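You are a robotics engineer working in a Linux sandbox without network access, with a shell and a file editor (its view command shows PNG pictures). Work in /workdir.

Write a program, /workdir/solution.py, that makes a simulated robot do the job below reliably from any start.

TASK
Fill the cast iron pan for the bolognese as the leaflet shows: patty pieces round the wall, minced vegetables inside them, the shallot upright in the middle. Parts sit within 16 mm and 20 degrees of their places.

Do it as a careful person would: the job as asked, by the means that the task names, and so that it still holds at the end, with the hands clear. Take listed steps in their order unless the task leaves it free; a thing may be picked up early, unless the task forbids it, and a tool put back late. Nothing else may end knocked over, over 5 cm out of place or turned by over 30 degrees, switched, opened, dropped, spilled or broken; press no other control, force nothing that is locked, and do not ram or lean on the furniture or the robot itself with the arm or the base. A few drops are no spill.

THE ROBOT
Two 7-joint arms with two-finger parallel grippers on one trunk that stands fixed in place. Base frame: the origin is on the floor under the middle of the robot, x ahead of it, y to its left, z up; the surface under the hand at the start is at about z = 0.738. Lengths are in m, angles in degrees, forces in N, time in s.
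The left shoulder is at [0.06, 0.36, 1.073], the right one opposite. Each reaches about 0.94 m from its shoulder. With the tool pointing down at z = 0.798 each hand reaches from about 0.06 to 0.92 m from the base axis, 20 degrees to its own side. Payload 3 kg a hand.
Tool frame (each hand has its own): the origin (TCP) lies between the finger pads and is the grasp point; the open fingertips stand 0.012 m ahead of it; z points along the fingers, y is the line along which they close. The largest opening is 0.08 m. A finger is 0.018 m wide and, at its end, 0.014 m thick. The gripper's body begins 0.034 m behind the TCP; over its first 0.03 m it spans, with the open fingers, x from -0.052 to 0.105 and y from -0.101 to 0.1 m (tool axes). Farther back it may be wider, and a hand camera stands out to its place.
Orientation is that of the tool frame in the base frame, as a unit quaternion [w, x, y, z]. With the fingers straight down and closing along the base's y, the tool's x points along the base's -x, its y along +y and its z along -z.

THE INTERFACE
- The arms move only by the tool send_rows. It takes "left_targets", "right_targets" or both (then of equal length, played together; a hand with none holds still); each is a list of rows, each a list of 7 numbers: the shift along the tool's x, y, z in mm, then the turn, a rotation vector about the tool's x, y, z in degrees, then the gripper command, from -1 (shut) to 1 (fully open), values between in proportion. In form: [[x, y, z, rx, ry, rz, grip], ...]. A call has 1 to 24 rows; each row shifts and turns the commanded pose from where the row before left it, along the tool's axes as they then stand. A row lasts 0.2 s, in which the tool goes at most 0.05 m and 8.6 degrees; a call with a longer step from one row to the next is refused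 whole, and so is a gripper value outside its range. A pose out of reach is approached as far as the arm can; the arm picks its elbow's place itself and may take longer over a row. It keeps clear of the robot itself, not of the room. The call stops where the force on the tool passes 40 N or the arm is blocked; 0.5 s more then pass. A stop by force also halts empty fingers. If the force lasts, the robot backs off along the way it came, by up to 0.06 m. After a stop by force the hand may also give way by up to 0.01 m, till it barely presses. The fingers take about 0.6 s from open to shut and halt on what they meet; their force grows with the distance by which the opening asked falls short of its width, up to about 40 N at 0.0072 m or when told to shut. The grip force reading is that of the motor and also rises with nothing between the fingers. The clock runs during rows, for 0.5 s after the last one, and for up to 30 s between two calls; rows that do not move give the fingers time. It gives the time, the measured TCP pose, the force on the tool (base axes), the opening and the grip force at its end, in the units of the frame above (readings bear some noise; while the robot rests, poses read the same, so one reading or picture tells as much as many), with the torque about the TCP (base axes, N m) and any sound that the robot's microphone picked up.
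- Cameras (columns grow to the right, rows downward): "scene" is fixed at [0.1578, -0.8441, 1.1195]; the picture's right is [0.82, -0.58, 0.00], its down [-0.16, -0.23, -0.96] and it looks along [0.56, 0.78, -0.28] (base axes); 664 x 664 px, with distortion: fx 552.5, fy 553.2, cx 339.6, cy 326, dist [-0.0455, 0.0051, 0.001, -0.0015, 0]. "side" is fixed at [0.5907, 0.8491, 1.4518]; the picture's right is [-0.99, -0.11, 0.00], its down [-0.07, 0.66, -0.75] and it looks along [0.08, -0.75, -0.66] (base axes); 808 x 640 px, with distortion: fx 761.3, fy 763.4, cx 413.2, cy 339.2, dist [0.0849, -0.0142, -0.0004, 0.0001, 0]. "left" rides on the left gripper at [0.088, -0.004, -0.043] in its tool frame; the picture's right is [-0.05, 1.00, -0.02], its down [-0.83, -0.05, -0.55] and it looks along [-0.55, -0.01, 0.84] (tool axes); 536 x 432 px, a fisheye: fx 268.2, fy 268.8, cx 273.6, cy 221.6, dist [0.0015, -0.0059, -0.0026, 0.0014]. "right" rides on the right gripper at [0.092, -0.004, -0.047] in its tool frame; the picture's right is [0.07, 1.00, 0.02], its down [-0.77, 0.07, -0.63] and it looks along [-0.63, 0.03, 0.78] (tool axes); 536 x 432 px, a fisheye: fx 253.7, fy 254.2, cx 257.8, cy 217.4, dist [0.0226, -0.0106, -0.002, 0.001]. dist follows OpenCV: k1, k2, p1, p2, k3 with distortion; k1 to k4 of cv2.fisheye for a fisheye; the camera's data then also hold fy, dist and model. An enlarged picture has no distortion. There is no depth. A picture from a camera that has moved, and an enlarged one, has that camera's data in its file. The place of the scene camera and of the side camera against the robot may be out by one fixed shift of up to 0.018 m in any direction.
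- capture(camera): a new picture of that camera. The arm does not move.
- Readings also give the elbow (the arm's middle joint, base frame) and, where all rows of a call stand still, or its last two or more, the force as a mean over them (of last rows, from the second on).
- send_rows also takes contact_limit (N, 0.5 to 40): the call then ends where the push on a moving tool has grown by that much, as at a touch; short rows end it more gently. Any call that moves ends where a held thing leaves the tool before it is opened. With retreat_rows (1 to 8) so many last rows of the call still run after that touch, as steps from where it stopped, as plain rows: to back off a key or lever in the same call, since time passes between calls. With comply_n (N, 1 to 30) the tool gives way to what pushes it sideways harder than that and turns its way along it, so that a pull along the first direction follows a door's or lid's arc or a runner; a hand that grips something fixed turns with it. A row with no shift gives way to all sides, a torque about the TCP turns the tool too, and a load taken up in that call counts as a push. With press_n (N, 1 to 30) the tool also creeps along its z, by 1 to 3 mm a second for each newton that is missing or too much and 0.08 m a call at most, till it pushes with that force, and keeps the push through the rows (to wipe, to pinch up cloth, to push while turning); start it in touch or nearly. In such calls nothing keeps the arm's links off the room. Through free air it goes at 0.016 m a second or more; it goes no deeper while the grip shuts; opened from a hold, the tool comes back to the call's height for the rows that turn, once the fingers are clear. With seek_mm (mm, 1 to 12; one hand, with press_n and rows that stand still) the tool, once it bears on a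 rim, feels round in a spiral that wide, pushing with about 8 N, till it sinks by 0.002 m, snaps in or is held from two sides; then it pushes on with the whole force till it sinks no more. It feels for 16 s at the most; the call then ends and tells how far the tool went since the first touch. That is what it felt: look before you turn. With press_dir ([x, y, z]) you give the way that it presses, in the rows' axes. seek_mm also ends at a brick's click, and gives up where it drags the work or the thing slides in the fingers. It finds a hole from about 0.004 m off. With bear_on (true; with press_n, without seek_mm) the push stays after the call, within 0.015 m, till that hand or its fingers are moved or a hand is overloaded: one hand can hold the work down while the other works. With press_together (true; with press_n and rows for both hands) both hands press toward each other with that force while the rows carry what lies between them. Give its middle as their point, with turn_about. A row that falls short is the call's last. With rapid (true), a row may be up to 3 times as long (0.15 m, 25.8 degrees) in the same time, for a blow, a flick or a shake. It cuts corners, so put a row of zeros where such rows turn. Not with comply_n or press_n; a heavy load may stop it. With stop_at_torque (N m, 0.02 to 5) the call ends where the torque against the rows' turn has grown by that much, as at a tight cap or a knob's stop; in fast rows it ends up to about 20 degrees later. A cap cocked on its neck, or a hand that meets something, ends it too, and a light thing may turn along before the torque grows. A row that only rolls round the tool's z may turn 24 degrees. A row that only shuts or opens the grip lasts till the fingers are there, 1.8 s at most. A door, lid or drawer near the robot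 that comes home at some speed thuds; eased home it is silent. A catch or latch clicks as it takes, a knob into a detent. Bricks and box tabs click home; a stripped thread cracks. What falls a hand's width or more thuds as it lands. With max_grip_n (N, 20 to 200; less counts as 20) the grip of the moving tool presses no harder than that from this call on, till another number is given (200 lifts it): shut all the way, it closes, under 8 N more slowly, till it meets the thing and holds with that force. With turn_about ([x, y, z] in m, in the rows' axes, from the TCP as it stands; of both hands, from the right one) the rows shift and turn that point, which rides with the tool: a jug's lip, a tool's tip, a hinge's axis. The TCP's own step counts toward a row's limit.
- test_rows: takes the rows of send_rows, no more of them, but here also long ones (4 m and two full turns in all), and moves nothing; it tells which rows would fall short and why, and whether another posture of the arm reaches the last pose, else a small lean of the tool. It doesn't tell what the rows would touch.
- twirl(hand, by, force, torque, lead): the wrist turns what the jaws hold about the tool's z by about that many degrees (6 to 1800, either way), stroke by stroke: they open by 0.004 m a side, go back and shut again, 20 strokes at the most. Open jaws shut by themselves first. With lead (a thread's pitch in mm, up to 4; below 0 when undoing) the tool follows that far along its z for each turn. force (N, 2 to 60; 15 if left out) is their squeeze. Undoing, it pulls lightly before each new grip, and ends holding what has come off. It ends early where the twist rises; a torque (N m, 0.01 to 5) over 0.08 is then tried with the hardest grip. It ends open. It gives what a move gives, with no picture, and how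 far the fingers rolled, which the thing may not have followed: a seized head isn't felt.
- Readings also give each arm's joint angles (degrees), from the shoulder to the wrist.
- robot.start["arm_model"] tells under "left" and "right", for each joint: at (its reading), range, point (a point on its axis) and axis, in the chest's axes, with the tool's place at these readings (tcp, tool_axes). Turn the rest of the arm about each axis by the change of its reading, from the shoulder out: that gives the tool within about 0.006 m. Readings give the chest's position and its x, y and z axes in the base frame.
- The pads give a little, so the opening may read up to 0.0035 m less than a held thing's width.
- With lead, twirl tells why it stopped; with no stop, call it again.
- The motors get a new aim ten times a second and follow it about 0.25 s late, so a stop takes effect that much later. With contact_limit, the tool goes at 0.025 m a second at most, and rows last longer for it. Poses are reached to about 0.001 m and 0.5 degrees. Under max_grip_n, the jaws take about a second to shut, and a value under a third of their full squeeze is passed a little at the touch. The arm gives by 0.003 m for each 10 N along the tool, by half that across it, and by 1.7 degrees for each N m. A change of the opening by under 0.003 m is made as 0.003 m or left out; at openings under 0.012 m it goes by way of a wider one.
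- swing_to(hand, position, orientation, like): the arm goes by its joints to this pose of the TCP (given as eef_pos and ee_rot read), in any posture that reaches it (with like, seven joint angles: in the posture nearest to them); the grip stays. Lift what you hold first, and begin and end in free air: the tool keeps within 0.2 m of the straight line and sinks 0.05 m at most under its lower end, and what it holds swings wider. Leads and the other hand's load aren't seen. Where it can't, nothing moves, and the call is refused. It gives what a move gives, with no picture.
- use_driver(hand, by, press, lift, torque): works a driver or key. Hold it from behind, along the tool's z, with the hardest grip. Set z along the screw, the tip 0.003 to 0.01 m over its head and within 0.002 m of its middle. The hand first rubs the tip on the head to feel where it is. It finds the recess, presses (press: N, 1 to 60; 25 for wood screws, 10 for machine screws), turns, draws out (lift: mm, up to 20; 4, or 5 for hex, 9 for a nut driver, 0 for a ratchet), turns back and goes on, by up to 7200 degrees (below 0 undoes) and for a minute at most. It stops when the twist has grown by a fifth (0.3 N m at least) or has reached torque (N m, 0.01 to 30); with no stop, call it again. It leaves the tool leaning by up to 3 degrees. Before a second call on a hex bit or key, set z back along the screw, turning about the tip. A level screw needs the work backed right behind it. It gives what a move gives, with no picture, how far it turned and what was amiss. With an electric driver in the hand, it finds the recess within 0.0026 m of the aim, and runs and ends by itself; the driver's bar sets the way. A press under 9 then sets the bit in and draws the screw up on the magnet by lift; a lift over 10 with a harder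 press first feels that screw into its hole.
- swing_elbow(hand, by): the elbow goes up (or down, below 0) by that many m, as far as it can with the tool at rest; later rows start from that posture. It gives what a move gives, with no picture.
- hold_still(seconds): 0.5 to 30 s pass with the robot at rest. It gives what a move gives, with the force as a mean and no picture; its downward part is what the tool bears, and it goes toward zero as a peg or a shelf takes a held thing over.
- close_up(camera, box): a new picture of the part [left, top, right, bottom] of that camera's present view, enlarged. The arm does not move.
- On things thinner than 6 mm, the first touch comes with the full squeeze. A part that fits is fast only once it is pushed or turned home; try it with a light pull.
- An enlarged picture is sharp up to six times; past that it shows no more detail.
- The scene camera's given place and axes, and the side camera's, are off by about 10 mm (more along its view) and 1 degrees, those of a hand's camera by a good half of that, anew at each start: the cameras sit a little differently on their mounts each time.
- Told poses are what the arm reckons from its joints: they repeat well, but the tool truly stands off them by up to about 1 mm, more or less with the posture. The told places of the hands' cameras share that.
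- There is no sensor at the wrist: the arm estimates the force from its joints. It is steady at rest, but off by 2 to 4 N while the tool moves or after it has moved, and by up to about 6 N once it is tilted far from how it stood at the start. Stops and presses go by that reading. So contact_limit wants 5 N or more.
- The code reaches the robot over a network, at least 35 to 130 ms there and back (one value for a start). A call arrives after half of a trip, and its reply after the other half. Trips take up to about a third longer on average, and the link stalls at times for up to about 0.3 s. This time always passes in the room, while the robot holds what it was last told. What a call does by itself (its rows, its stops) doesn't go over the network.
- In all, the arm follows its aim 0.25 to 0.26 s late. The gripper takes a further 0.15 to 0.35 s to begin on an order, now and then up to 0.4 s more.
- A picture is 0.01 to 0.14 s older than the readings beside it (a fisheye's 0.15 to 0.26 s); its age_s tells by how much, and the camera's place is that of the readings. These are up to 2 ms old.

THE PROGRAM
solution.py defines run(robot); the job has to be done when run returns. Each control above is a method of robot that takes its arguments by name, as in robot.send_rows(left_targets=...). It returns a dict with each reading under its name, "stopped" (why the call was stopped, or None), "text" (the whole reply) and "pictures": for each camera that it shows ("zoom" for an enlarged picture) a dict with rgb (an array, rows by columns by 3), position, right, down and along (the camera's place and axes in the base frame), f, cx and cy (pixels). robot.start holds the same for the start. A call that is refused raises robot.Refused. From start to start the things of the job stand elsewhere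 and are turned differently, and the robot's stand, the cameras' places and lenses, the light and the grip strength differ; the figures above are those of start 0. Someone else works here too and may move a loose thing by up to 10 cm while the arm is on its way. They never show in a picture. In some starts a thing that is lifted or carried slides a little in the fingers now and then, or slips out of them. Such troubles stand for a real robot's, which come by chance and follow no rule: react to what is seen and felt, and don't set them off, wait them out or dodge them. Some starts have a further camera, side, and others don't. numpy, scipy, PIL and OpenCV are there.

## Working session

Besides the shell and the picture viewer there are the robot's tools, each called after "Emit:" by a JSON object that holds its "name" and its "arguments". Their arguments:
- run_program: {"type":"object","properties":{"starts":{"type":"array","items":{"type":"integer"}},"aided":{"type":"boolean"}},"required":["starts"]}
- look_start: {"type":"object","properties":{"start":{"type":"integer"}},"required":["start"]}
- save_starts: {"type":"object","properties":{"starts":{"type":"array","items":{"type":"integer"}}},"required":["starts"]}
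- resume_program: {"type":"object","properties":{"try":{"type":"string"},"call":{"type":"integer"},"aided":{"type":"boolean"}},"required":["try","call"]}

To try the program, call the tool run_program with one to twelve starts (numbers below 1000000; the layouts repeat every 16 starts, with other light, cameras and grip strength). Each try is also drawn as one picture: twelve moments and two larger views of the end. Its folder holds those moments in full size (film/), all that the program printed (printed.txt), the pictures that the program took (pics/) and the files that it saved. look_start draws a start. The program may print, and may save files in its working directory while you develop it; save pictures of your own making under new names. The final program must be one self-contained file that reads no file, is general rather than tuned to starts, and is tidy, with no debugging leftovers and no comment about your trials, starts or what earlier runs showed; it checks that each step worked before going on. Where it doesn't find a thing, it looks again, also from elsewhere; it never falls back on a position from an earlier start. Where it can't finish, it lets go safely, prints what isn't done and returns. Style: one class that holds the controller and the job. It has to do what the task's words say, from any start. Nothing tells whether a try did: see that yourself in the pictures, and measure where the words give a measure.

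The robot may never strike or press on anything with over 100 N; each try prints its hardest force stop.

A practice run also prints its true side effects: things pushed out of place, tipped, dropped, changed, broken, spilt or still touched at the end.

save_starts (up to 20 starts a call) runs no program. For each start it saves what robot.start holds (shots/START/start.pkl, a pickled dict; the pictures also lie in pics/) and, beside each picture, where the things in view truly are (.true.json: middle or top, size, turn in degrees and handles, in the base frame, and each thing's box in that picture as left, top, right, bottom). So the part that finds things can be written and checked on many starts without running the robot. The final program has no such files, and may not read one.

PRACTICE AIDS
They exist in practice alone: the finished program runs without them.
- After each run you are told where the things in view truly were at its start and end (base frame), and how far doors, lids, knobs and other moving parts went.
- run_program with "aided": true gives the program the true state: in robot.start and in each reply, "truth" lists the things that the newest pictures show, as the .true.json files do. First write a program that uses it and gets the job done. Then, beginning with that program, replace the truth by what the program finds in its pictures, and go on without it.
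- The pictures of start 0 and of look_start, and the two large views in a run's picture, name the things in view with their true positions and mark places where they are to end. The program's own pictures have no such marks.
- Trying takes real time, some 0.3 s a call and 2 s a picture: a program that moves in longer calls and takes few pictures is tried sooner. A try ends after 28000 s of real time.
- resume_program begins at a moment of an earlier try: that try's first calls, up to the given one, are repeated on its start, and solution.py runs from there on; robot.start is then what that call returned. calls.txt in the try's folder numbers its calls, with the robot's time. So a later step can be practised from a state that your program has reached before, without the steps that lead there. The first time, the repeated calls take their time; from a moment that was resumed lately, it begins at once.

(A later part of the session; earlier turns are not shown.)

View /workdir/tmp/a.png

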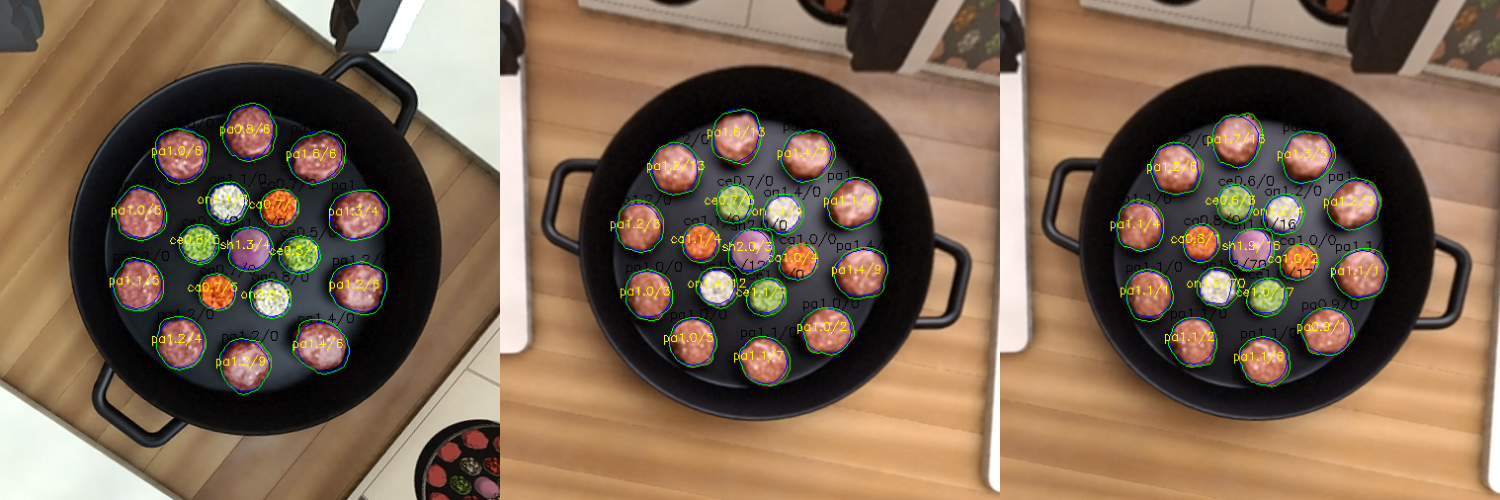

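View /workdir/tmp/m.png

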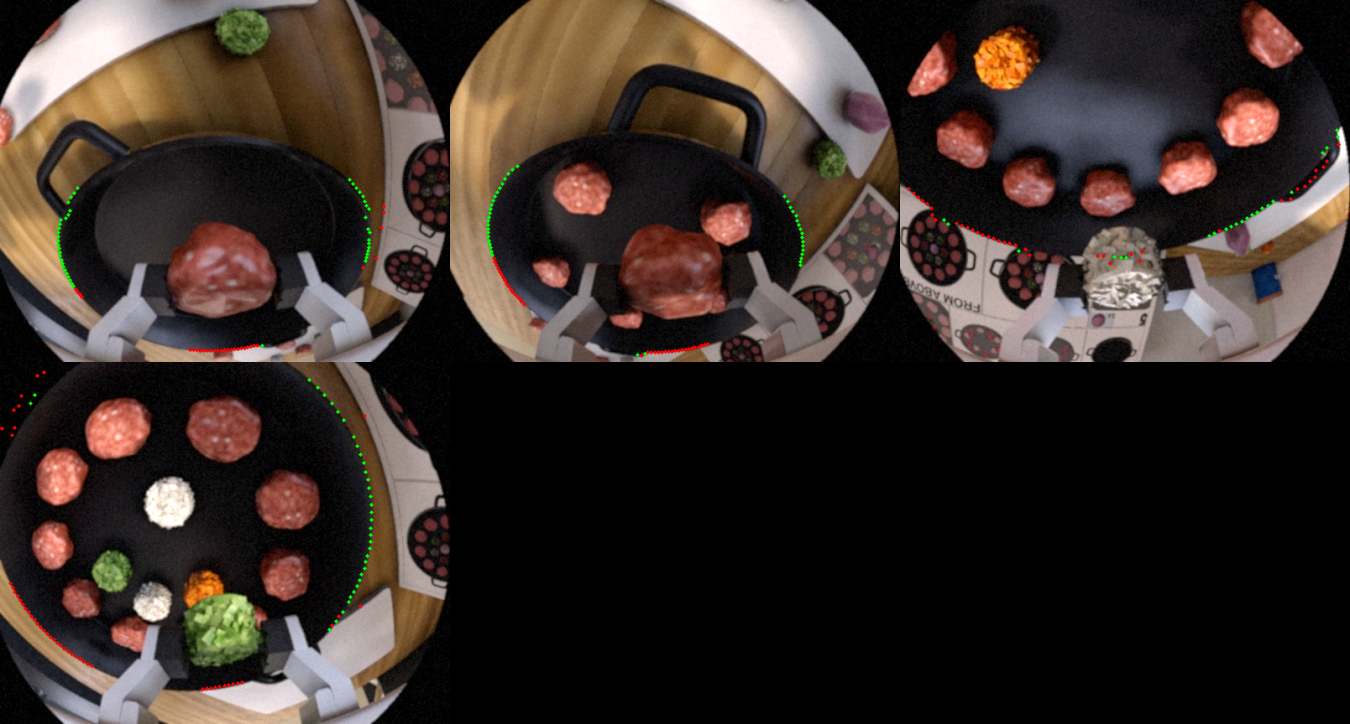

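```bash
cd /workdir; wc -l parts/*.py; cat tmp/build.sh; cat parts/a_head.py parts/b_motion.py
```

```text
  176 parts/a_head.py
  165 parts/b_motion.py
  261 parts/c_vision.py
  196 parts/d_pieces.py
  232 parts/e_room.py
  227 parts/f_job.py
 1257 total
cd /workdir; cat parts/*.py > solution.py; [ "$1" = d ] && cat tmp/debug_tail.py $2 >> solution.py; python3 -c "import ast;ast.parse(open('solution.py').read())"; wc -l solution.py
"""Fill the cast iron pan as the leaflet shows.

The hand cameras find the pan, the leaflet and the food in stereo pairs. Each piece is taken
with a light pinch, set down on its place and looked at again. Lengths are in m and angles in
degrees, unless a name says otherwise.
"""
from collections import Counter
from types import SimpleNamespace

import cv2
import numpy as np
from scipy.ndimage import gaussian_filter
from scipy.optimize import least_squares, linear_sum_assignment
from scipy.spatial import ConvexHull
from scipy.spatial.transform import Rotation

UP = np.array([0.0, 0.0, 1.0])
FLAT = np.array([1.0, 1.0, 0.0])
SIDE = {"right": -1, "left": 1}
SHOULDER = {hand: np.array([0.06, 0.36 * side, 1.073]) for hand, side in SIDE.items()}

# Boxes in the tool frame as (low corner, high corner); a finger's y counts from its pad.
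FINGER = np.array([[(-0.009, 0, -0.007), (0.009, 0.014, 0.0125)],
                   [(-0.0105, 0, -0.016), (0.0105, 0.021, -0.011)],
                   [(-0.0105, 0, -0.037), (0.0105, 0.026, -0.02)]])
PALM = np.array([[(-0.019, -0.101, -0.06), (0.019, 0.101, -0.0365)],
                 [(-0.027, -0.101, -0.11), (0.027, 0.101, -0.08)],
                 [(-0.052, -0.025, -0.082), (-0.026, 0.025, -0.046)],
                 [(0.03, -0.016, -0.085), (0.11, 0.016, -0.043)],
                 [(-0.05, -0.05, -0.28), (0.05, 0.05, -0.12)]])

# The leaflet's steps: kind, distance from the middle in pan radii, angle from a handle.
STEPS = (
    [("patty", 0.705, angle) for angle in range(0, 360, 72)],
    [("patty", 0.705, angle) for angle in range(36, 360, 72)],
    [(kind, 0.315, 60 * i) for i, kind in enumerate(("carrot", "celery", "onion") * 2)],
    [("shallot", 0.0, 0)],
)

# Outlines of the food about its upright axis: (radius, height) in pan radii.
DRUM = np.array([(0, -1), (0.85, -1), (1, -0.6), (1, 0.6), (0.85, 1), (0, 1)])
BULB = np.array([(0, -1), (0.5, -1), (0.85, -0.7), (0.97, -0.36), (1, 0.06), (0.9, 0.27),
                 (0.15, 1), (0, 1)])
OUTLINES = {"patty": DRUM * (0.143, 0.082), "shallot": BULB * (0.122, 0.17),
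            **dict.fromkeys(("carrot", "celery", "onion"), DRUM * (0.107, 0.075))}

# Hue range and saturation range of the food in log chromaticity, against the white boards.
COLOURS = {"patty": ((-35, 14), (0.18, 1.3)), "shallot": ((0, 55), (0.3, 2.0)),
           "carrot": ((-75, -22), (0.9, 4.0)), "celery": ((-130, -88), (0.5, 4.0)),
           "onion": ((-180, 180), (0.0, 0.26))}

# Ways to hold a piece: the hand's lean, the TCP's height over its middle, how far back along
# the fingers the TCP stays to gain reach, and how much worse than the best this is.
GRASPS = np.array([(lean, rise, short, cost + (lean / 25) ** 2)
                   for lean in range(-36, 73, 6)
                   for rise, short, cost in ((0.006, 0, 0), (0.0095, 0, 0.8), (0.0125, 0, 3),
                                             (0.006, 0.012, 3), (0.0095, 0.012, 5))
                   if not short or 20 < abs(lean) < 45])

RIM_HEIGHT = 0.414      # in pan radii
RIM_BEVEL = 0.0017
PAN_BOTTOM = 0.005
BOARD_TOP = 0.010
CRUISE = 0.11           # least height of a travelling TCP over the table
JAW_STEP = 0.003        # the jaws' smallest move
NEAR, FAR = 0.16, 0.28  # camera distances for one piece and for many


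class Record(SimpleNamespace):
    """Named values; a record equals only itself."""
    __eq__, __hash__ = object.__eq__, object.__hash__


class Setback(Exception):
    """A step did not work out."""


class PanMoved(Setback):
    """The pan has to be found anew."""


def unit(v):
    return v / np.linalg.norm(v, axis=-1, keepdims=True)


def heading(angle):
    """Level unit vectors at these angles from the base's x."""
    angle = np.radians(angle)
    return np.stack([np.cos(angle), np.sin(angle), np.zeros_like(angle)], -1)


def bearing(v):
    return np.degrees(np.arctan2(v[..., 1], v[..., 0]))


def wrapped(angle):
    return (angle + 180) % 360 - 180


def apart(a, b):
    """Distance as seen from above."""
    return np.sqrt((a[..., 0] - b[..., 0]) ** 2 + (a[..., 1] - b[..., 1]) ** 2)


def dot(a, b):
    return (a * b).sum(-1)


def tilt(axis):
    return np.degrees(np.arccos(np.clip(axis[..., 2], -1, 1)))


def tilting(axis):
    """Rotation vector that takes the vertical to this axis."""
    return heading(bearing(axis) + 90) * np.radians(tilt(axis))[..., None]


def yawing(angle):
    return Rotation.from_rotvec(np.multiply.outer(angle, UP), degrees=True)


def attitude(yaw, lean):
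    """Fingers down, leant about the closing line (camera up), then turned about the vertical."""
    angles = np.stack(np.broadcast_arrays(yaw, 180 + lean), -1)
    return Rotation.from_euler("ZY", angles, degrees=True)


def box_edges(low, high, spacing):
    """Points along the edges of a box."""
    axes = [np.linspace(a, b, round((b - a) / spacing + 1.5)) for a, b in zip(low, high)]
    grid = np.stack(np.meshgrid(*axes), -1).reshape(-1, 3)
    return grid[((grid == low) | (grid == high)).sum(1) >= 2]


def outside(*gaps):
    """Distance from a block, given how far beyond each of its faces; below 0 inside."""
    gaps = np.stack(gaps)
    return np.sqrt((np.maximum(gaps, 0) ** 2).sum(0)) + np.minimum(gaps.max(0), 0)


def penalty(value, easy, limit):
    """A cost that grows from the easy value to the limit and is endless past it."""
    share = np.maximum((value - easy) / (limit - easy), 0)
    return np.where(share > 1, np.inf, 8 * share ** 2)


def blur(image, sigma):
    return cv2.GaussianBlur(image.astype(np.float32), (0, 0), sigma)


def grown(mask, pixels):
    """The mask widened by so many pixels, or narrowed if they are below 0."""
    disc = cv2.getStructuringElement(cv2.MORPH_ELLIPSE, (2 * round(abs(pixels)) + 1,) * 2)
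    return (cv2.dilate if pixels > 0 else cv2.erode)(mask.astype(np.uint8), disc) > 0


class PanFiller:
    """The controller of both arms and the job."""

    def __init__(self, robot):
        self.robot = robot
        self.state = robot.start
        self.grip = dict.fromkeys(SIDE, 1.0)
        self.parked = dict.fromkeys(SIDE, False)
        self.camera = {hand: self.camera_on_tool(hand) for hand in SIDE}
        self.mount_error = {hand: np.zeros(6) for hand in SIDE}
        self.white = {}
        self.table = 0.738
        self.rough_pan = self.pan = self.leaflet = self.board = None
        self.pieces = []
        self.fresh = []
        self.last_spot = None
        self.unfound = 0
        self.setbacks = 0
        self.chance = np.random.default_rng(0)

    # ---------------------------------------------------------------- arms

    def pose(self, hand):
        w, *xyz = self.state[f"{hand}_ee_rot"]
        return np.array(self.state[f"{hand}_eef_pos"]), Rotation.from_quat([*xyz, w])

    def opening(self, hand):
        return self.state[f"{hand}_gripper_width"]

    @staticmethod
    def to_polar(hand, position, rotation):
        """Poses as radius, bearing and height from the shoulder, two tilts and the twist."""
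        angle = bearing(position - SHOULDER[hand])
        local = yawing(-angle) * rotation
        swing = tilting(-local.apply(UP))
        twist = bearing((Rotation.from_rotvec(-swing) * local).apply([-1, 0, 0]))
        return np.stack([apart(position, SHOULDER[hand]), angle, position[..., 2], swing[..., 0],
                         swing[..., 1], wrapped(twist + 45 * SIDE[hand])], -1)

    @staticmethod
    def from_polar(hand, polar):
        radius, angle, height, *swing, twist = polar.T
        position = SHOULDER[hand] * FLAT + heading(angle) * radius[:, None] + UP * height[:, None]
        swing = Rotation.from_rotvec(np.stack([*swing, 0 * twist], -1))
        return position, yawing(angle) * swing * attitude(twist - 45 * SIDE[hand], 0)

    def twist(self, hand):
        return self.to_polar(hand, *self.pose(hand))[5]

    @staticmethod
    def posture(hand, position, rotation):
        """Distance from shoulder to wrist, the wrist's bend and its roll, with the elbow up."""
        upper, fore = 0.3266, 0.3928
        x, y, z = np.moveaxis(rotation.as_matrix(), -1, 0)
        forearm = flange = position - 0.207 * z - SHOULDER[hand]
        for _ in range(3):
            offset = unit(forearm - dot(forearm, z)[..., None] * z)
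            wrist = flange - 0.088 * offset
            span = np.linalg.norm(wrist, axis=-1)
            cosine = np.minimum((span ** 2 + fore ** 2 - upper ** 2) / (2 * span * fore), 1)
            slope = (np.arcsin(wrist[..., 2] / span) - np.arccos(cosine) - 0.2116)[..., None]
            forearm = np.cos(slope) * heading(bearing(wrist)) + np.sin(slope) * UP
        bend = np.arccos(dot(forearm, z)) * np.sign(dot(offset, wrist * FLAT))
        roll = np.degrees(np.arctan2(-dot(offset, y), -dot(offset, x)))
        return span, np.degrees(bend), wrapped(roll + 45 * SIDE[hand])

    def path(self, hand, corners, stride=0.045):
        """Poses a row apart along these polar corners."""
        polar = [corners[:1]]
        for start, end in zip(corners, corners[1:]):
            position, rotation = self.from_polar(hand, np.linspace(start, end, 11))
            shift = np.linalg.norm(np.diff(position, axis=0), axis=1).max() / stride
            turn = np.degrees((rotation[:-1].inv() * rotation[1:]).magnitude().max()) / 8
            polar.append(np.linspace(start, end, int(10 * max(shift, turn) + 1.999))[1:])
        return self.from_polar(hand, np.vstack([*polar, corners[-1], corners[-1]]))

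    def send(self, hand, steps, **options):
        """Play these steps with the present grip; tells why the arm stopped, if it did."""
        rows = [[*map(float, step), self.grip[hand]] for step in steps]
        for first in range(0, len(rows), 24):
            try:
                self.state = self.robot.send_rows(**{f"{hand}_targets": rows[first:first + 24]},
                                                  **options)
            except self.robot.Refused as refusal:
                raise Setback(f"a move was refused: {refusal}") from refusal
            if self.state["stopped"]:
                break
        return self.state["stopped"]

    def follow(self, hand, position, rotation, **options):
        back = rotation[:-1].inv()
        return self.send(hand, np.c_[1000 * back.apply(np.diff(position, axis=0)),
                                     (back * rotation[1:]).as_rotvec(degrees=True)], **options)

    def move(self, hand, position, rotation, stride=0.045, **options):
        corners = [self.to_polar(hand, *pose) for pose in (self.pose(hand), (position, rotation))]
        return self.follow(hand, *self.path(hand, np.array(corners), stride), **options)

    def creep(self, hand, position, rotation, stride=0.004):
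        """Move slowly and stop at a touch; tells how far short of the goal the hand is."""
        self.move(hand, position, rotation, stride, contact_limit=6)
        return self.shortfall(hand, position)

    def shortfall(self, hand, position):
        return np.linalg.norm(self.pose(hand)[0] - position)

    def route(self, hand, position, rotation):
        """A path up, over and down, drawn in as far as the leaflet and the wrist call for."""
        ends = np.array([self.to_polar(hand, *self.pose(hand)),
                         self.to_polar(hand, position, rotation)])
        lifted = ends.copy()
        lifted[:, 2] = np.maximum(ends[:, 2], self.table + CRUISE)
        routes = []
        for radius in (1.0, 0.78, 0.72, 0.66, 0.6, 0.54):
            for kept_tilt in (1.0, 0.5, 0.0):
                inner = lifted * (1, 1, 1, kept_tilt, kept_tilt, 1)
                inner[:, 0] = np.minimum(inner[:, 0], radius)
                poses = self.path(hand, np.array([ends[0], lifted[0], *inner, lifted[1], ends[1]]))
                span, bend, roll = self.posture(hand, *poses)
                faults = [(span.max() - 0.705) / 0.005, (25 - bend.min()) / 4,
                          (abs(roll).max() - 160) / 4]
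                if self.leaflet:
                    points = self.hand_points(*poses, self.opening(hand))
                    faults.append((0.025 - self.off_leaflet(points).min()) / 0.005)
                routes.append((np.maximum(faults, 0).sum() + len(span) / 30, poses))
        return min(routes, key=lambda route: route[0])[1]

    def travel(self, hand, position, rotation, tolerance=0.02):
        """Go to a pose in free air, with the other arm out of the way."""
        for other in SIDE:
            if other != hand:
                self.park(other)
        self.parked[hand] = False
        stop = self.follow(hand, *self.route(hand, position, rotation))
        if not stop and self.shortfall(hand, position) > tolerance:
            stop = self.move(hand, position, rotation)
        if stop or self.shortfall(hand, position) > tolerance:
            raise Setback(f"the {hand} hand did not get there: {stop or 'out of reach'}")

    def park(self, hand):
        if not self.parked[hand]:
            rest = np.array([[0.42, 22 * SIDE[hand], 1.0, 0, 0, self.twist(hand)]])
            position, rotation = self.from_polar(hand, rest)
            if self.follow(hand, *self.route(hand, position[0], rotation[0])):
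                raise Setback(f"the {hand} hand was stopped on its way back")
            self.parked[hand] = True

    def wait(self, seconds):
        self.state = self.robot.hold_still(seconds=seconds)

    def set_opening(self, hand, width):
        self.grip[hand] = float(min(width / 0.04 - 1, 1))
        self.send(hand, np.zeros((1, 6)))

    def squeeze(self, hand, readings):
        """Mean grip force over the present reading and further ones."""
        forces = [self.state[f"{hand}_finger_force"]]
        while len(forces) < readings:
            self.wait(0.5)
            forces.append(self.state[f"{hand}_finger_force"])
        return np.mean(forces)

    def holding(self, hand):
        return self.squeeze(hand, 1) > 1.1 or self.squeeze(hand, 5) > 0.45

    def pinch(self, hand, width, force):
        """Close to about this width, then by single millimetres until this force is felt.

        An order for two thirds of a step is carried out as a whole one. The opening asked thus
        stays above the one reached, and the jaws do not bear down on the soft food.
        """
        aim = width
        while aim > width - 0.0065:
            for _ in range(round((self.opening(hand) - aim) / JAW_STEP)):
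                self.set_opening(hand, self.opening(hand) - 0.00205)
                if self.squeeze(hand, 1) > 1.2:
                    break
            felt = self.squeeze(hand, 4)
            if felt > force:
                return True
            aim = min(aim, self.opening(hand) - (0.001 if felt > 0.35 else 0.002))
            self.set_opening(hand, aim + JAW_STEP + 0.004)
            self.set_opening(hand, aim + JAW_STEP)
        return False
```

```bash
cd /workdir; cat parts/c_vision.py
```

```text
    # ---------------------------------------------------------------- pictures

    @staticmethod
    def remounted(view, error):
        """The view with its camera shifted and turned on its bracket."""
        axes = Rotation.from_rotvec(error[3:]).as_matrix() @ view.axes
        return Record(**{**vars(view), "eye": view.eye + error[:3] @ view.axes, "axes": axes})

    @staticmethod
    def as_view(picture):
        return Record(
            rgb=picture["rgb"].astype(np.float32), eye=np.array(picture["position"]),
            axes=np.array([picture[key] for key in ("right", "down", "along")]),
            focal=np.array([picture["f"], picture.get("fy", picture["f"])]),
            middle=np.array([picture["cx"], picture["cy"]]),
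            fisheye=picture["dist"] if picture.get("model") == "fisheye" else None)

    @staticmethod
    def project(view, points):
        local = (points - view.eye) @ view.axes.T
        slope = local[..., :2] / np.maximum(local[..., 2:], 1e-3)
        if view.fisheye is not None:
            radius = np.linalg.norm(slope, axis=-1, keepdims=True) + 1e-9
            angle = np.arctan(radius)
            slope = slope * angle * np.polyval([*view.fisheye[::-1], 1], angle ** 2) / radius
        return np.clip(slope * view.focal + view.middle, -5000, 5000).astype(np.float32)

    def camera_on_tool(self, hand):
        """A hand's camera with its place and axes in the tool frame."""
        camera = self.as_view(self.robot.start["pictures"][hand])
        position, rotation = self.pose(hand)
        camera.eye = rotation.inv().apply(camera.eye - position)
        camera.axes = rotation.inv().apply(camera.axes)
        return camera

    def hand_view(self, hand, picture, finger_margin):
        """A hand camera's picture, with a mask of what the fingers leave free."""
        view = self.remounted(self.as_view(picture), self.mount_error[hand])
        view.free = np.ones(view.rgb.shape[:2], np.uint8)
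        position, rotation = self.pose(hand)
        for low, high in FINGER + (0, self.opening(hand) / 2, 0):
            box = np.where(list(np.ndindex(2, 2, 2)), low - finger_margin, high + finger_margin)
            for corners in (box, box * (1, -1, 1)):
                pixels = self.project(view, position + rotation.apply(corners)).astype(np.int32)
                cv2.fillConvexPoly(view.free, cv2.convexHull(pixels), 0)
        return view

    def capture(self, hand):
        margin = 0.004 if self.mount_error[hand].any() else 0.012
        return self.hand_view(hand, self.robot.capture(camera=hand)["pictures"][hand], margin)

    def close_up(self, hand, spot, half_angle):
        position, rotation = self.pose(hand)
        camera = self.remounted(self.camera[hand], self.mount_error[hand])
        half = int(camera.focal[0] * np.radians(half_angle))
        middle = self.project(camera, rotation.inv().apply(spot - position)).astype(int)
        middle = np.clip(middle, half, np.array(camera.rgb.shape[1::-1]) - half)
        reply = self.robot.close_up(camera=hand, box=np.r_[middle - half, middle + half].tolist())
        return self.hand_view(hand, reply["pictures"]["zoom"], 0.002)

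    def plan_view(self, view, middle, half, step, angle=0.0):
        """The picture redrawn on a level square, its columns running along that angle."""
        axes = heading(np.array([angle, angle + 90]))
        ticks = np.arange(-half, half, step)
        points = middle + ticks[None, :, None] * axes[0] + ticks[:, None, None] * axes[1]
        pixels = self.project(view, points)
        rgb = cv2.remap(view.rgb, pixels, None, cv2.INTER_LINEAR, borderMode=cv2.BORDER_REPLICATE)
        seen = cv2.remap(view.free, pixels, None, cv2.INTER_NEAREST) > 0
        return Record(rgb=rgb, seen=seen, points=points, axes=axes, step=step, eye=view.eye)

    @staticmethod
    def on_plan(plan, points):
        """Where these points show in a plan view, in its pixels."""
        corner, rays = plan.points[0, 0], points - plan.eye
        hits = plan.eye + rays * (corner[2] - plan.eye[2]) / rays[..., 2:]
        return (hits - corner) @ plan.axes.T / plan.step

    @staticmethod
    def detail(plan, widest):
        """Fine structure of a plan view, free of its brightness."""
        grey = np.log(plan.rgb.mean(-1) + 0.15 * plan.rgb.mean() + 2)
        return np.clip(128 + 160 * (blur(grey, 0.7) - blur(grey, widest)), 0, 255).astype(np.uint8)

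    @staticmethod
    def chroma(rgb):
        level = np.log(rgb + 0.02 * rgb.max(-1, keepdims=True) + 1)
        return level[..., [0, 2]] - level[..., [1]]

    def white_of(self, plans):
        """The colour that a white board has in these plan views of it."""
        pixels = np.vstack([plan.rgb[plan.seen] for plan in plans])
        pixels = pixels[pixels.sum(1) >= np.median(pixels.sum(1))]
        blueness = self.chroma(pixels) @ (-1, 1)
        white = np.median(pixels[blueness >= np.percentile(blueness, 70)], axis=0)
        return white / white.mean()

    def matches(self, first, second):
        """The same corners in two plan views, as points on their plane."""
        images = [self.detail(plan, 12) for plan in (first, second)]
        shared = grown(first.seen & second.seen, -12).astype(np.uint8)
        here = cv2.goodFeaturesToTrack(blur(images[0], 1.2), 120, 0.02, 7, mask=shared, blockSize=9)
        if here is None:
            return np.zeros((2, 0, 3))
        window = dict(winSize=(25, 25), maxLevel=3)
        there, found, _ = cv2.calcOpticalFlowPyrLK(*images, here, None, **window)
        back, refound, _ = cv2.calcOpticalFlowPyrLK(*images[::-1], there, None, **window)
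        good = (found & refound > 0) & (np.linalg.norm(here - back, axis=-1) < 0.5)
        return first.points[0, 0] + np.array([here[good], there[good]]) @ first.axes * first.step

    def fit_mount(self, views):
        """The bracket error that makes views taken from one spot agree."""
        middle = views[0].eye * FLAT + (self.table + 0.025) * UP
        error = np.zeros(6)

        def disagreement(guess, pairs):
            gaps = []
            for pair in pairs:
                hits = []
                for view, rays in pair:
                    view = self.remounted(view, guess)
                    rays = rays @ view.axes
                    hits.append(view.eye + rays * (middle[2] - view.eye[2]) / rays[:, 2:])
                gaps.append((hits[0] - hits[1])[:, :2].ravel())
            return 1000 * np.concatenate(gaps)

        for loss in ("soft_l1", "cauchy", "cauchy"):
            moved = [self.remounted(view, error) for view in views]
            plans = [self.plan_view(view, middle, 0.24, 0.001) for view in moved]
            pairs = [[(views[i], (points - moved[i].eye) @ moved[i].axes.T)
                      for i, points in zip((0, k), self.matches(plans[0], plans[k]))]
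                     for k in range(1, len(views))]
            if sum(len(pair[0][1]) >= 8 for pair in pairs) < 2:
                raise Setback("too little in view to calibrate a hand camera")
            fit = least_squares(disagreement, error, args=(pairs,), loss=loss, f_scale=0.5,
                                x_scale=0.01)
            error = fit.x
        if np.median(abs(fit.fun)) > 0.8:
            raise Setback("a hand camera's calibration does not fit")
        return error

    def stereo(self, views, middle, half, step):
        """Plan views of a pair, and the point in space that each pixel of the first shows."""
        baseline = views[1].eye - views[0].eye
        first, second = plans = [self.plan_view(view, middle, half, step, bearing(baseline))
                                 for view in views]
        images = [self.detail(plan, 6) for plan in plans]
        matcher = cv2.StereoSGBM_create(
            -48, 128, 5, P1=200, P2=1000, disp12MaxDiff=1, preFilterCap=63, uniquenessRatio=10,
            speckleWindowSize=150, speckleRange=1, mode=cv2.STEREO_SGBM_MODE_HH)
        padded = [np.pad(image, ((0, 0), (80, 48)), constant_values=128) for image in images]
        shift = matcher.compute(*padded)[:, 80:-48].astype(np.float32) / 16
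        rows, columns = np.indices(shift.shape, np.float32)
        warped = cv2.remap(images[1], columns - shift, rows, cv2.INTER_LINEAR)
        seen = cv2.remap(second.seen.astype(np.uint8), columns - shift, rows, cv2.INTER_NEAREST)
        a, b = (image - blur(image, 3) for image in (images[0], warped))
        likeness = blur(a * b, 3) / np.sqrt(blur(a * a, 3) * blur(b * b, 3) + 16)
        sure = (likeness > 0.5) & (shift > -48) & first.seen & (seen > 0)
        span = np.linalg.norm(baseline)
        depth = span / np.maximum(span + shift * step, 0.1 * span)
        points = first.eye + (first.points - first.eye) * depth[..., None]
        return Record(plans=plans, points=points, sure=sure, step=step)

    # ---------------------------------------------------------------- pan and leaflet

    def rim_level(self, radius):
        return self.table + RIM_HEIGHT * radius

    def redness(self, view, points):
        """Log of the red channel at rows and columns of points (the iron has least); NaN unseen."""
        pixels = self.project(view, points)
        red = np.log(blur(view.rgb[..., 0], 0.7) + 0.15 * view.rgb[..., 0].mean() + 1)
        seen = cv2.remap(view.free, pixels, None, cv2.INTER_NEAREST) > 0
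        return np.where(seen, cv2.remap(red, pixels, None, cv2.INTER_LINEAR), np.nan)

    def spot_pan(self, view):
        """Rough middle and radius of the best dark circle of a pan's size."""
        step = 0.003
        plan = self.plan_view(view, np.array([0.68, 0, self.rim_level(0.14)]), 0.54, step)
        red = self.redness(view, plan.points)
        slopes = [np.clip(np.nan_to_num(slope), -0.15, 0.15) for slope in np.gradient(blur(red, 1))]
        offsets = np.indices((121, 121)) - 60.0
        distance = np.hypot(*offsets) + 1e-9
        found = []
        for radius in np.arange(0.12, 0.166, 0.004):
            ring = abs(distance - radius / step) < 1.5
            score = sum(cv2.filter2D(slope, -1, ring * offset / distance / ring.sum())
                        for slope, offset in zip(slopes, offsets))
            score[abs(plan.points[..., 0] - 0.68) > 0.25] = 0
            found.append((score.max(), plan.points.reshape(-1, 3)[score.argmax()], radius))
        return max(found, key=lambda circle: circle[0])[1:]

    def rim_points(self, view, middle, radius, reach):
        """Edge points near a supposed rim, for the directions in which it is in view."""
        spokes = heading(np.arange(0, 360, 2.0))
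        middle = middle * FLAT + (self.rim_level(radius) - 0.002) * UP
        radii = radius + np.arange(-reach, reach, 0.0005)
        red = self.redness(view, middle + spokes[:, None] * radii[:, None])
        rise = red[:, 6:] - red[:, :-6]
        usable = ~np.isnan(rise).any(1) & (spokes @ (view.eye - middle) < radius)
        return middle + spokes[usable] * radii[3 + rise[usable].argmax(1), None]

    def fit_pan(self, view):
        """The pan's middle, radius and handle angle in a view from above."""
        middle, radius = self.spot_pan(view)
        for reach in (0.02, 0.01, 0.008):
            edge = self.rim_points(view, middle, radius, reach)
            if len(edge) < 70:
                raise Setback("the pan is not in view")
            fit = least_squares(lambda x: 1000 * (apart(edge[:, :2], x[:2]) - x[2]),
                                [*middle[:2], radius], loss="cauchy", f_scale=100 * reach)
            middle, radius = fit.x * FLAT, fit.x[2]
        if np.mean(abs(fit.fun) < 1.5) < 0.55:
            raise Setback("the pan's rim is not found")
        radius += RIM_BEVEL
        return Record(middle=middle, radius=radius, angle=self.handle_angle(view, middle, radius))

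    def handle_angle(self, view, middle, radius):
        """Bearing of the right handle: where two dark loops stand opposite each other."""
        angles = np.arange(-180, 180, 0.5)
        outward, across = heading(angles)[:, None], heading(angles + 90)[:, None]
        middle = middle + (self.rim_level(radius) - 0.006) * UP

        def along_loop(growth):
            legs = [(out, side * (0.23 + growth)) for out in (1.07, 1.1, 1.13) for side in (-1, 1)]
            bar = [(1.19 + growth, side) for side in np.linspace(-0.16, 0.16, 9)]
            out, side = radius * np.array(legs + bar).T[..., None]
            return self.redness(view, middle + out * outward + side * across)

        contrast = np.minimum(along_loop(-0.08), along_loop(0.08)) - along_loop(0)
        score = np.clip(np.nan_to_num(contrast), -0.2, 0.5).mean(1).reshape(2, -1).sum(0)
        return angles[gaussian_filter(score, 2, mode="wrap").argmax()]

    def fit_leaflet(self, views, pan):
        """The slanting card behind the pan: the middle of its foot, its axes and half width."""
        middle = pan.middle + (0.28, 0, self.table + 0.06)
        scan = self.stereo(views, middle, 0.36, 0.0015)
        points = scan.points[scan.sure]
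        points = points[(abs(points[:, 2] - self.table - 0.1) < 0.085)
                        & (apart(points, pan.middle) > pan.radius + 0.01)
                        & (apart(points, middle) < 0.32)]
        if len(points) < 500:
            raise Setback("the leaflet is not in view")
        triples = points[self.chance.integers(len(points), size=(3, 400))]
        normals = unit(np.cross(triples[1] - triples[0], triples[2] - triples[0]) + 1e-12)
        close = abs(points @ normals.T - dot(triples[0], normals)) < 0.004
        card = points[close[:, np.argmax(close.sum(0) * (abs(abs(normals[:, 2]) - 0.6) < 0.3))]]
        normal = np.linalg.svd(card - card.mean(0), full_matrices=False)[2][2]
        normal *= np.sign(normal[2])
        across = unit(np.cross(normal, UP))
        slope = np.cross(across, normal)
        foot = card.mean(0) - slope * (card[:, 2].mean() - self.table) / slope[2]
        ends = []
        for outward in (across, -across):
            marks = np.percentile((card - foot) @ outward, 99) + np.arange(-0.04, 0.03, 0.001)
            grid = foot + marks[:, None, None] * outward + np.linspace(0.01, 0.1)[:, None] * slope
            rgb = cv2.remap(views[0].rgb, self.project(views[0], grid), None, cv2.INTER_LINEAR)
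            warmth = np.median(self.chroma(rgb) @ (1, -1), axis=1)
            ends.append(foot + outward * marks[3 + np.argmax(warmth[6:] - warmth[:-6])])
        return Record(foot=np.mean(ends, 0), axes=np.array([across, slope, normal]),
                      half=apart(*ends) / 2)
```

```bash
cd /workdir; cat parts/d_pieces.py
```

```text
    # ---------------------------------------------------------------- food

    def outline(self, kind):
        return OUTLINES[kind] * self.pan.radius

    def size(self, kind):
        """Radius and half height."""
        return self.outline(kind).max(0)

    def surface(self, piece):
        """Points on rings round a piece."""
        radii, heights = self.outline(piece.kind)[1:-1].T[..., None, None]
        ring = Rotation.from_rotvec(tilting(piece.axis)).apply(heading(np.arange(0, 360, 20.0)))
        return (piece.middle + radii * ring + heights * piece.axis).reshape(-1, 3)

    def depth_outside(self, piece, points):
        """About how far these points lie outside a piece."""
        outline = self.outline(piece.kind)
        normals = unit(np.diff(outline, axis=0)) @ [[0, -1], [1, 0]]
        along = (points - piece.middle) @ piece.axis
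        across = np.linalg.norm(points - piece.middle - along[:, None] * piece.axis, axis=1)
        return (np.c_[across, along] @ normals.T - dot(outline[1:], normals)).max(1)

    def overlaps(self, piece, others):
        return any(self.depth_outside(other, piece.middle[None])[0] < 0.006 for other in others)

    def in_pan(self, piece):
        return apart(piece.middle, self.pan.middle) < self.pan.radius

    def silhouette(self, plan, piece):
        mask = np.zeros(plan.seen.shape, np.uint8)
        pixels = np.round(self.on_plan(plan, self.surface(piece))).astype(np.int32)
        return cv2.fillConvexPoly(mask, cv2.convexHull(pixels), 1) > 0

    def in_view(self, scan, piece):
        for plan in scan.plans:
            pixels = self.on_plan(plan, self.surface(piece)).astype(int)
            if (pixels.min() < 0 or pixels.max() >= len(plan.seen)
                    or plan.seen[pixels[:, 1], pixels[:, 0]].mean() < 0.97
                    or self.sight_room(piece.middle, plan.eye) < 0.008):
                return False
        return True

    def describe(self, plan, white):
        """Give each pixel its chromaticity and a bin of colour and roughness."""
        plan.rgb = plan.rgb / white
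        plan.chroma = self.chroma(blur(plan.rgb, 1.2))
        grey = plan.rgb.mean(-1)
        roughness = blur(abs(blur(grey, 0.8) - blur(grey, 2)), 1.5) / grey.mean()
        bins = np.dstack([(plan.chroma + (0.6, 1.6)) / (0.06, 0.08),
                          2.5 * np.log(roughness + 1e-6) + 14]).astype(int)
        plan.bins = np.ravel_multi_index(np.moveaxis(bins, -1, 0), (32, 30, 12), mode="clip")

    def contour(self, plan, piece):
        """Edge pixels of what looks like the inside of a supposed piece, and how it stands out."""
        mm = 0.001 / plan.step
        mask = self.silhouette(plan, piece)
        left, top, width, height = cv2.boundingRect(mask.astype(np.uint8))
        corner = np.maximum(np.array([left, top]) - round(12 * mm), 0)
        window = np.s_[corner[1]:top + height + round(12 * mm),
                       corner[0]:left + width + round(12 * mm)]
        mask, bins = mask[window], plan.bins[window]
        core, around = grown(mask, -2 * mm), ~grown(mask, 3 * mm)

        def share(region):
            counts = np.bincount(bins[region], minlength=32 * 30 * 12) / (region.sum() + 1)
            return gaussian_filter(counts.reshape(32, 30, 12), 0.8).ravel()[bins] + 1e-7

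        odds = blur(1 / (1 + share(around) / share(core)), mm)
        alike = (odds > 0.5) & grown(mask, 6 * mm) | grown(mask, -8 * mm)
        alike = grown(grown(alike, -6 * mm), 6 * mm).astype(np.uint8)
        edges, _ = cv2.findContours(alike, cv2.RETR_EXTERNAL, cv2.CHAIN_APPROX_SIMPLE)
        if not (edges and core.any() and around.any()):
            return None, 0.0
        contrast = odds[core].mean() - odds[around & grown(mask, 8 * mm)].mean()
        return max(edges, key=cv2.contourArea)[:, 0] + corner, contrast

    def excess_mm(self, plan, piece, contour):
        """How far a piece reaches beyond a contour, all round.

        Contours come out too wide against the dark iron, and for the onion, which stands out
        by its roughness alone.
        """
        spokes = heading(np.arange(0, 360, 15.0))[:, :2].T
        reach = (self.on_plan(plan, self.surface(piece)) @ spokes).max(0)
        excess = 1000 * plan.step * (reach - (contour @ spokes).max(0))
        halo = (1, 2.5) if self.in_pan(piece) else (0, 2 * (piece.kind == "onion"))
        return excess + np.clip(-excess.mean(), *halo)

    @staticmethod
    def colour_misfit(kind, chroma):
        hue, saturation = bearing(chroma), np.linalg.norm(chroma, axis=-1)
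        hues, saturations = COLOURS[kind]
        return (abs(hue - np.clip(hue, *hues)) / 10
                + 4 * abs(np.log((np.clip(saturation, *saturations) + 0.1) / (saturation + 0.1))))

    def fit_piece(self, scan, piece):
        """Fit a supposed piece to the stereo points and to its contour in both views."""

        def shifted(x):
            sideways = Rotation.from_rotvec(tilting(piece.axis)).apply([*x[3:], 0])
            return Record(kind=piece.kind, middle=piece.middle + x[:3] / 1000,
                          axis=unit(piece.axis + sideways / 20), doubt=np.inf)

        def misfits_mm(x):
            guess = shifted(x)
            return ([self.excess_mm(plan, guess, edge) for plan, edge in zip(scan.plans, contours)]
                    + [1000 * self.depth_outside(guess, points), 0.1 * x])

        for tolerance in (3.0, 1.5, 1.0):
            contours, contrasts = zip(*(self.contour(plan, piece) for plan in scan.plans))
            if min(contrasts) < 0.2:
                return shifted(np.zeros(5))
            core = grown(self.silhouette(scan.plans[0], piece), -0.002 / scan.step)
            stride = core.sum() // 150 + 1
            points = scan.points[core & scan.sure][::stride]
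            piece = shifted(least_squares(lambda x: np.concatenate(misfits_mm(x)), np.zeros(5),
                                          loss="cauchy", f_scale=tolerance, x_scale=5.0,
                                          max_nfev=8).x)
        *edges, depths, _ = (np.minimum(abs(part), 4) for part in misfits_mm(np.zeros(5)))
        piece.doubt = (np.mean(edges) + 0.5 * depths.sum() / (len(depths) + 1)
                       + 4 * max(0, 0.8 - np.mean(contrasts))
                       + self.colour_misfit(piece.kind, np.median(scan.plans[0].chroma[core], 0))
                       + 200 * max(0, self.table - 0.006 - self.surface(piece)[:, 2].min()))
        if piece.kind != "shallot":
            piece.doubt += 6 * max(0, 0.45 - np.sum(depths < 2.5) * stride / core.sum())
            piece.axis *= np.copysign(1, piece.axis[2])
        piece.doubt += 0.3 * (tilt(piece.axis) > 40)
        return piece

    def identify(self, scan, patch):
        """The piece that best explains what shows in this patch of the first view, if any."""
        plan = scan.plans[0]
        points = scan.points[patch & scan.raised]
        kinds = [kind for kind in COLOURS
                 if np.percentile(self.colour_misfit(kind, plan.chroma[patch]), 30) < 1]
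        best = Record(doubt=np.inf)
        for axis in (UP, *heading(np.arange(30, 360, 60.0))):
            for kind in kinds:
                radius, half = self.size(kind)
                if kind == "shallot":
                    middle = plan.points[patch].mean(0)
                elif len(points) > 10 and axis[1] >= 0:
                    middle = np.median(points, 0) - (half if axis[2] else radius) * UP
                else:
                    continue
                piece = self.fit_piece(scan, Record(kind=kind, middle=middle, axis=axis))
                best = min(best, piece, key=lambda fit: fit.doubt)
            if not 1.7 < best.doubt < 5.5:
                break
        return best if best.doubt < 3.2 and self.in_view(scan, best) else None

    def settle(self, piece):
        """Stand a piece flat on what is under it, if its height and tilt allow for that."""
        levels = np.array([PAN_BOTTOM] if self.in_pan(piece) else [0, BOARD_TOP])
        gap = min(piece.middle[2] - self.size(piece.kind)[1] - self.table - levels, key=abs)
        lumpy = piece.kind == "patty" and abs(gap) < 0.0022
        if abs(gap) < 0.0055 and tilt(piece.axis) < (40 if lumpy else 11):
            piece.middle, piece.axis = piece.middle - gap * UP, UP

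    def find_pieces(self, scan, white):
        """All the food that a scan shows."""
        for plan in scan.plans:
            self.describe(plan, white)
        plan = scan.plans[0]
        height = scan.points[..., 2] - self.table
        scan.raised = scan.sure & (height > 0.016) & (height < 0.07) & ~self.fixed(scan.points)
        red, blue = np.moveaxis(plan.chroma, -1, 0)
        purple = (red > 0.25) & (blue > 0) & plan.seen & ~self.fixed(plan.points)
        promise = blur(scan.raised | purple, 0.007 / scan.step)
        fits = []
        while promise.max() > 0.35:
            distance = apart(plan.points, plan.points.reshape(-1, 3)[promise.argmax()])
            promise[distance < 0.016] = 0
            piece = self.identify(scan, distance < 0.011)
            if piece:
                fits.append(piece)
                promise[grown(self.silhouette(plan, piece), 0.005 / scan.step)] = 0
        pieces = []
        for piece in sorted(fits, key=lambda fit: fit.doubt):
            if not self.overlaps(piece, pieces):
                self.settle(piece)
                pieces.append(piece)
        return pieces

    def find_board(self, plan):
        """The edges of the white board in a plan view, as lines; None if it is not there."""
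        white = grown((plan.chroma @ (1, -1) < 0.35) & plan.seen & ~self.fixed(plan.points), -3)
        white = grown(grown(white, -0.015 / plan.step), 0.025 / plan.step) & white
        if white.sum() < 100:
            return None
        rays = plan.points[grown(white, 3) & ~white] - plan.eye
        rim = plan.eye + rays * (self.table + BOARD_TOP - plan.eye[2]) / rays[:, 2:]
        corners = cv2.boxPoints(cv2.minAreaRect(1000 * rim[:, :2].astype(np.float32))) / 1000
        return ConvexHull(corners).equations
```

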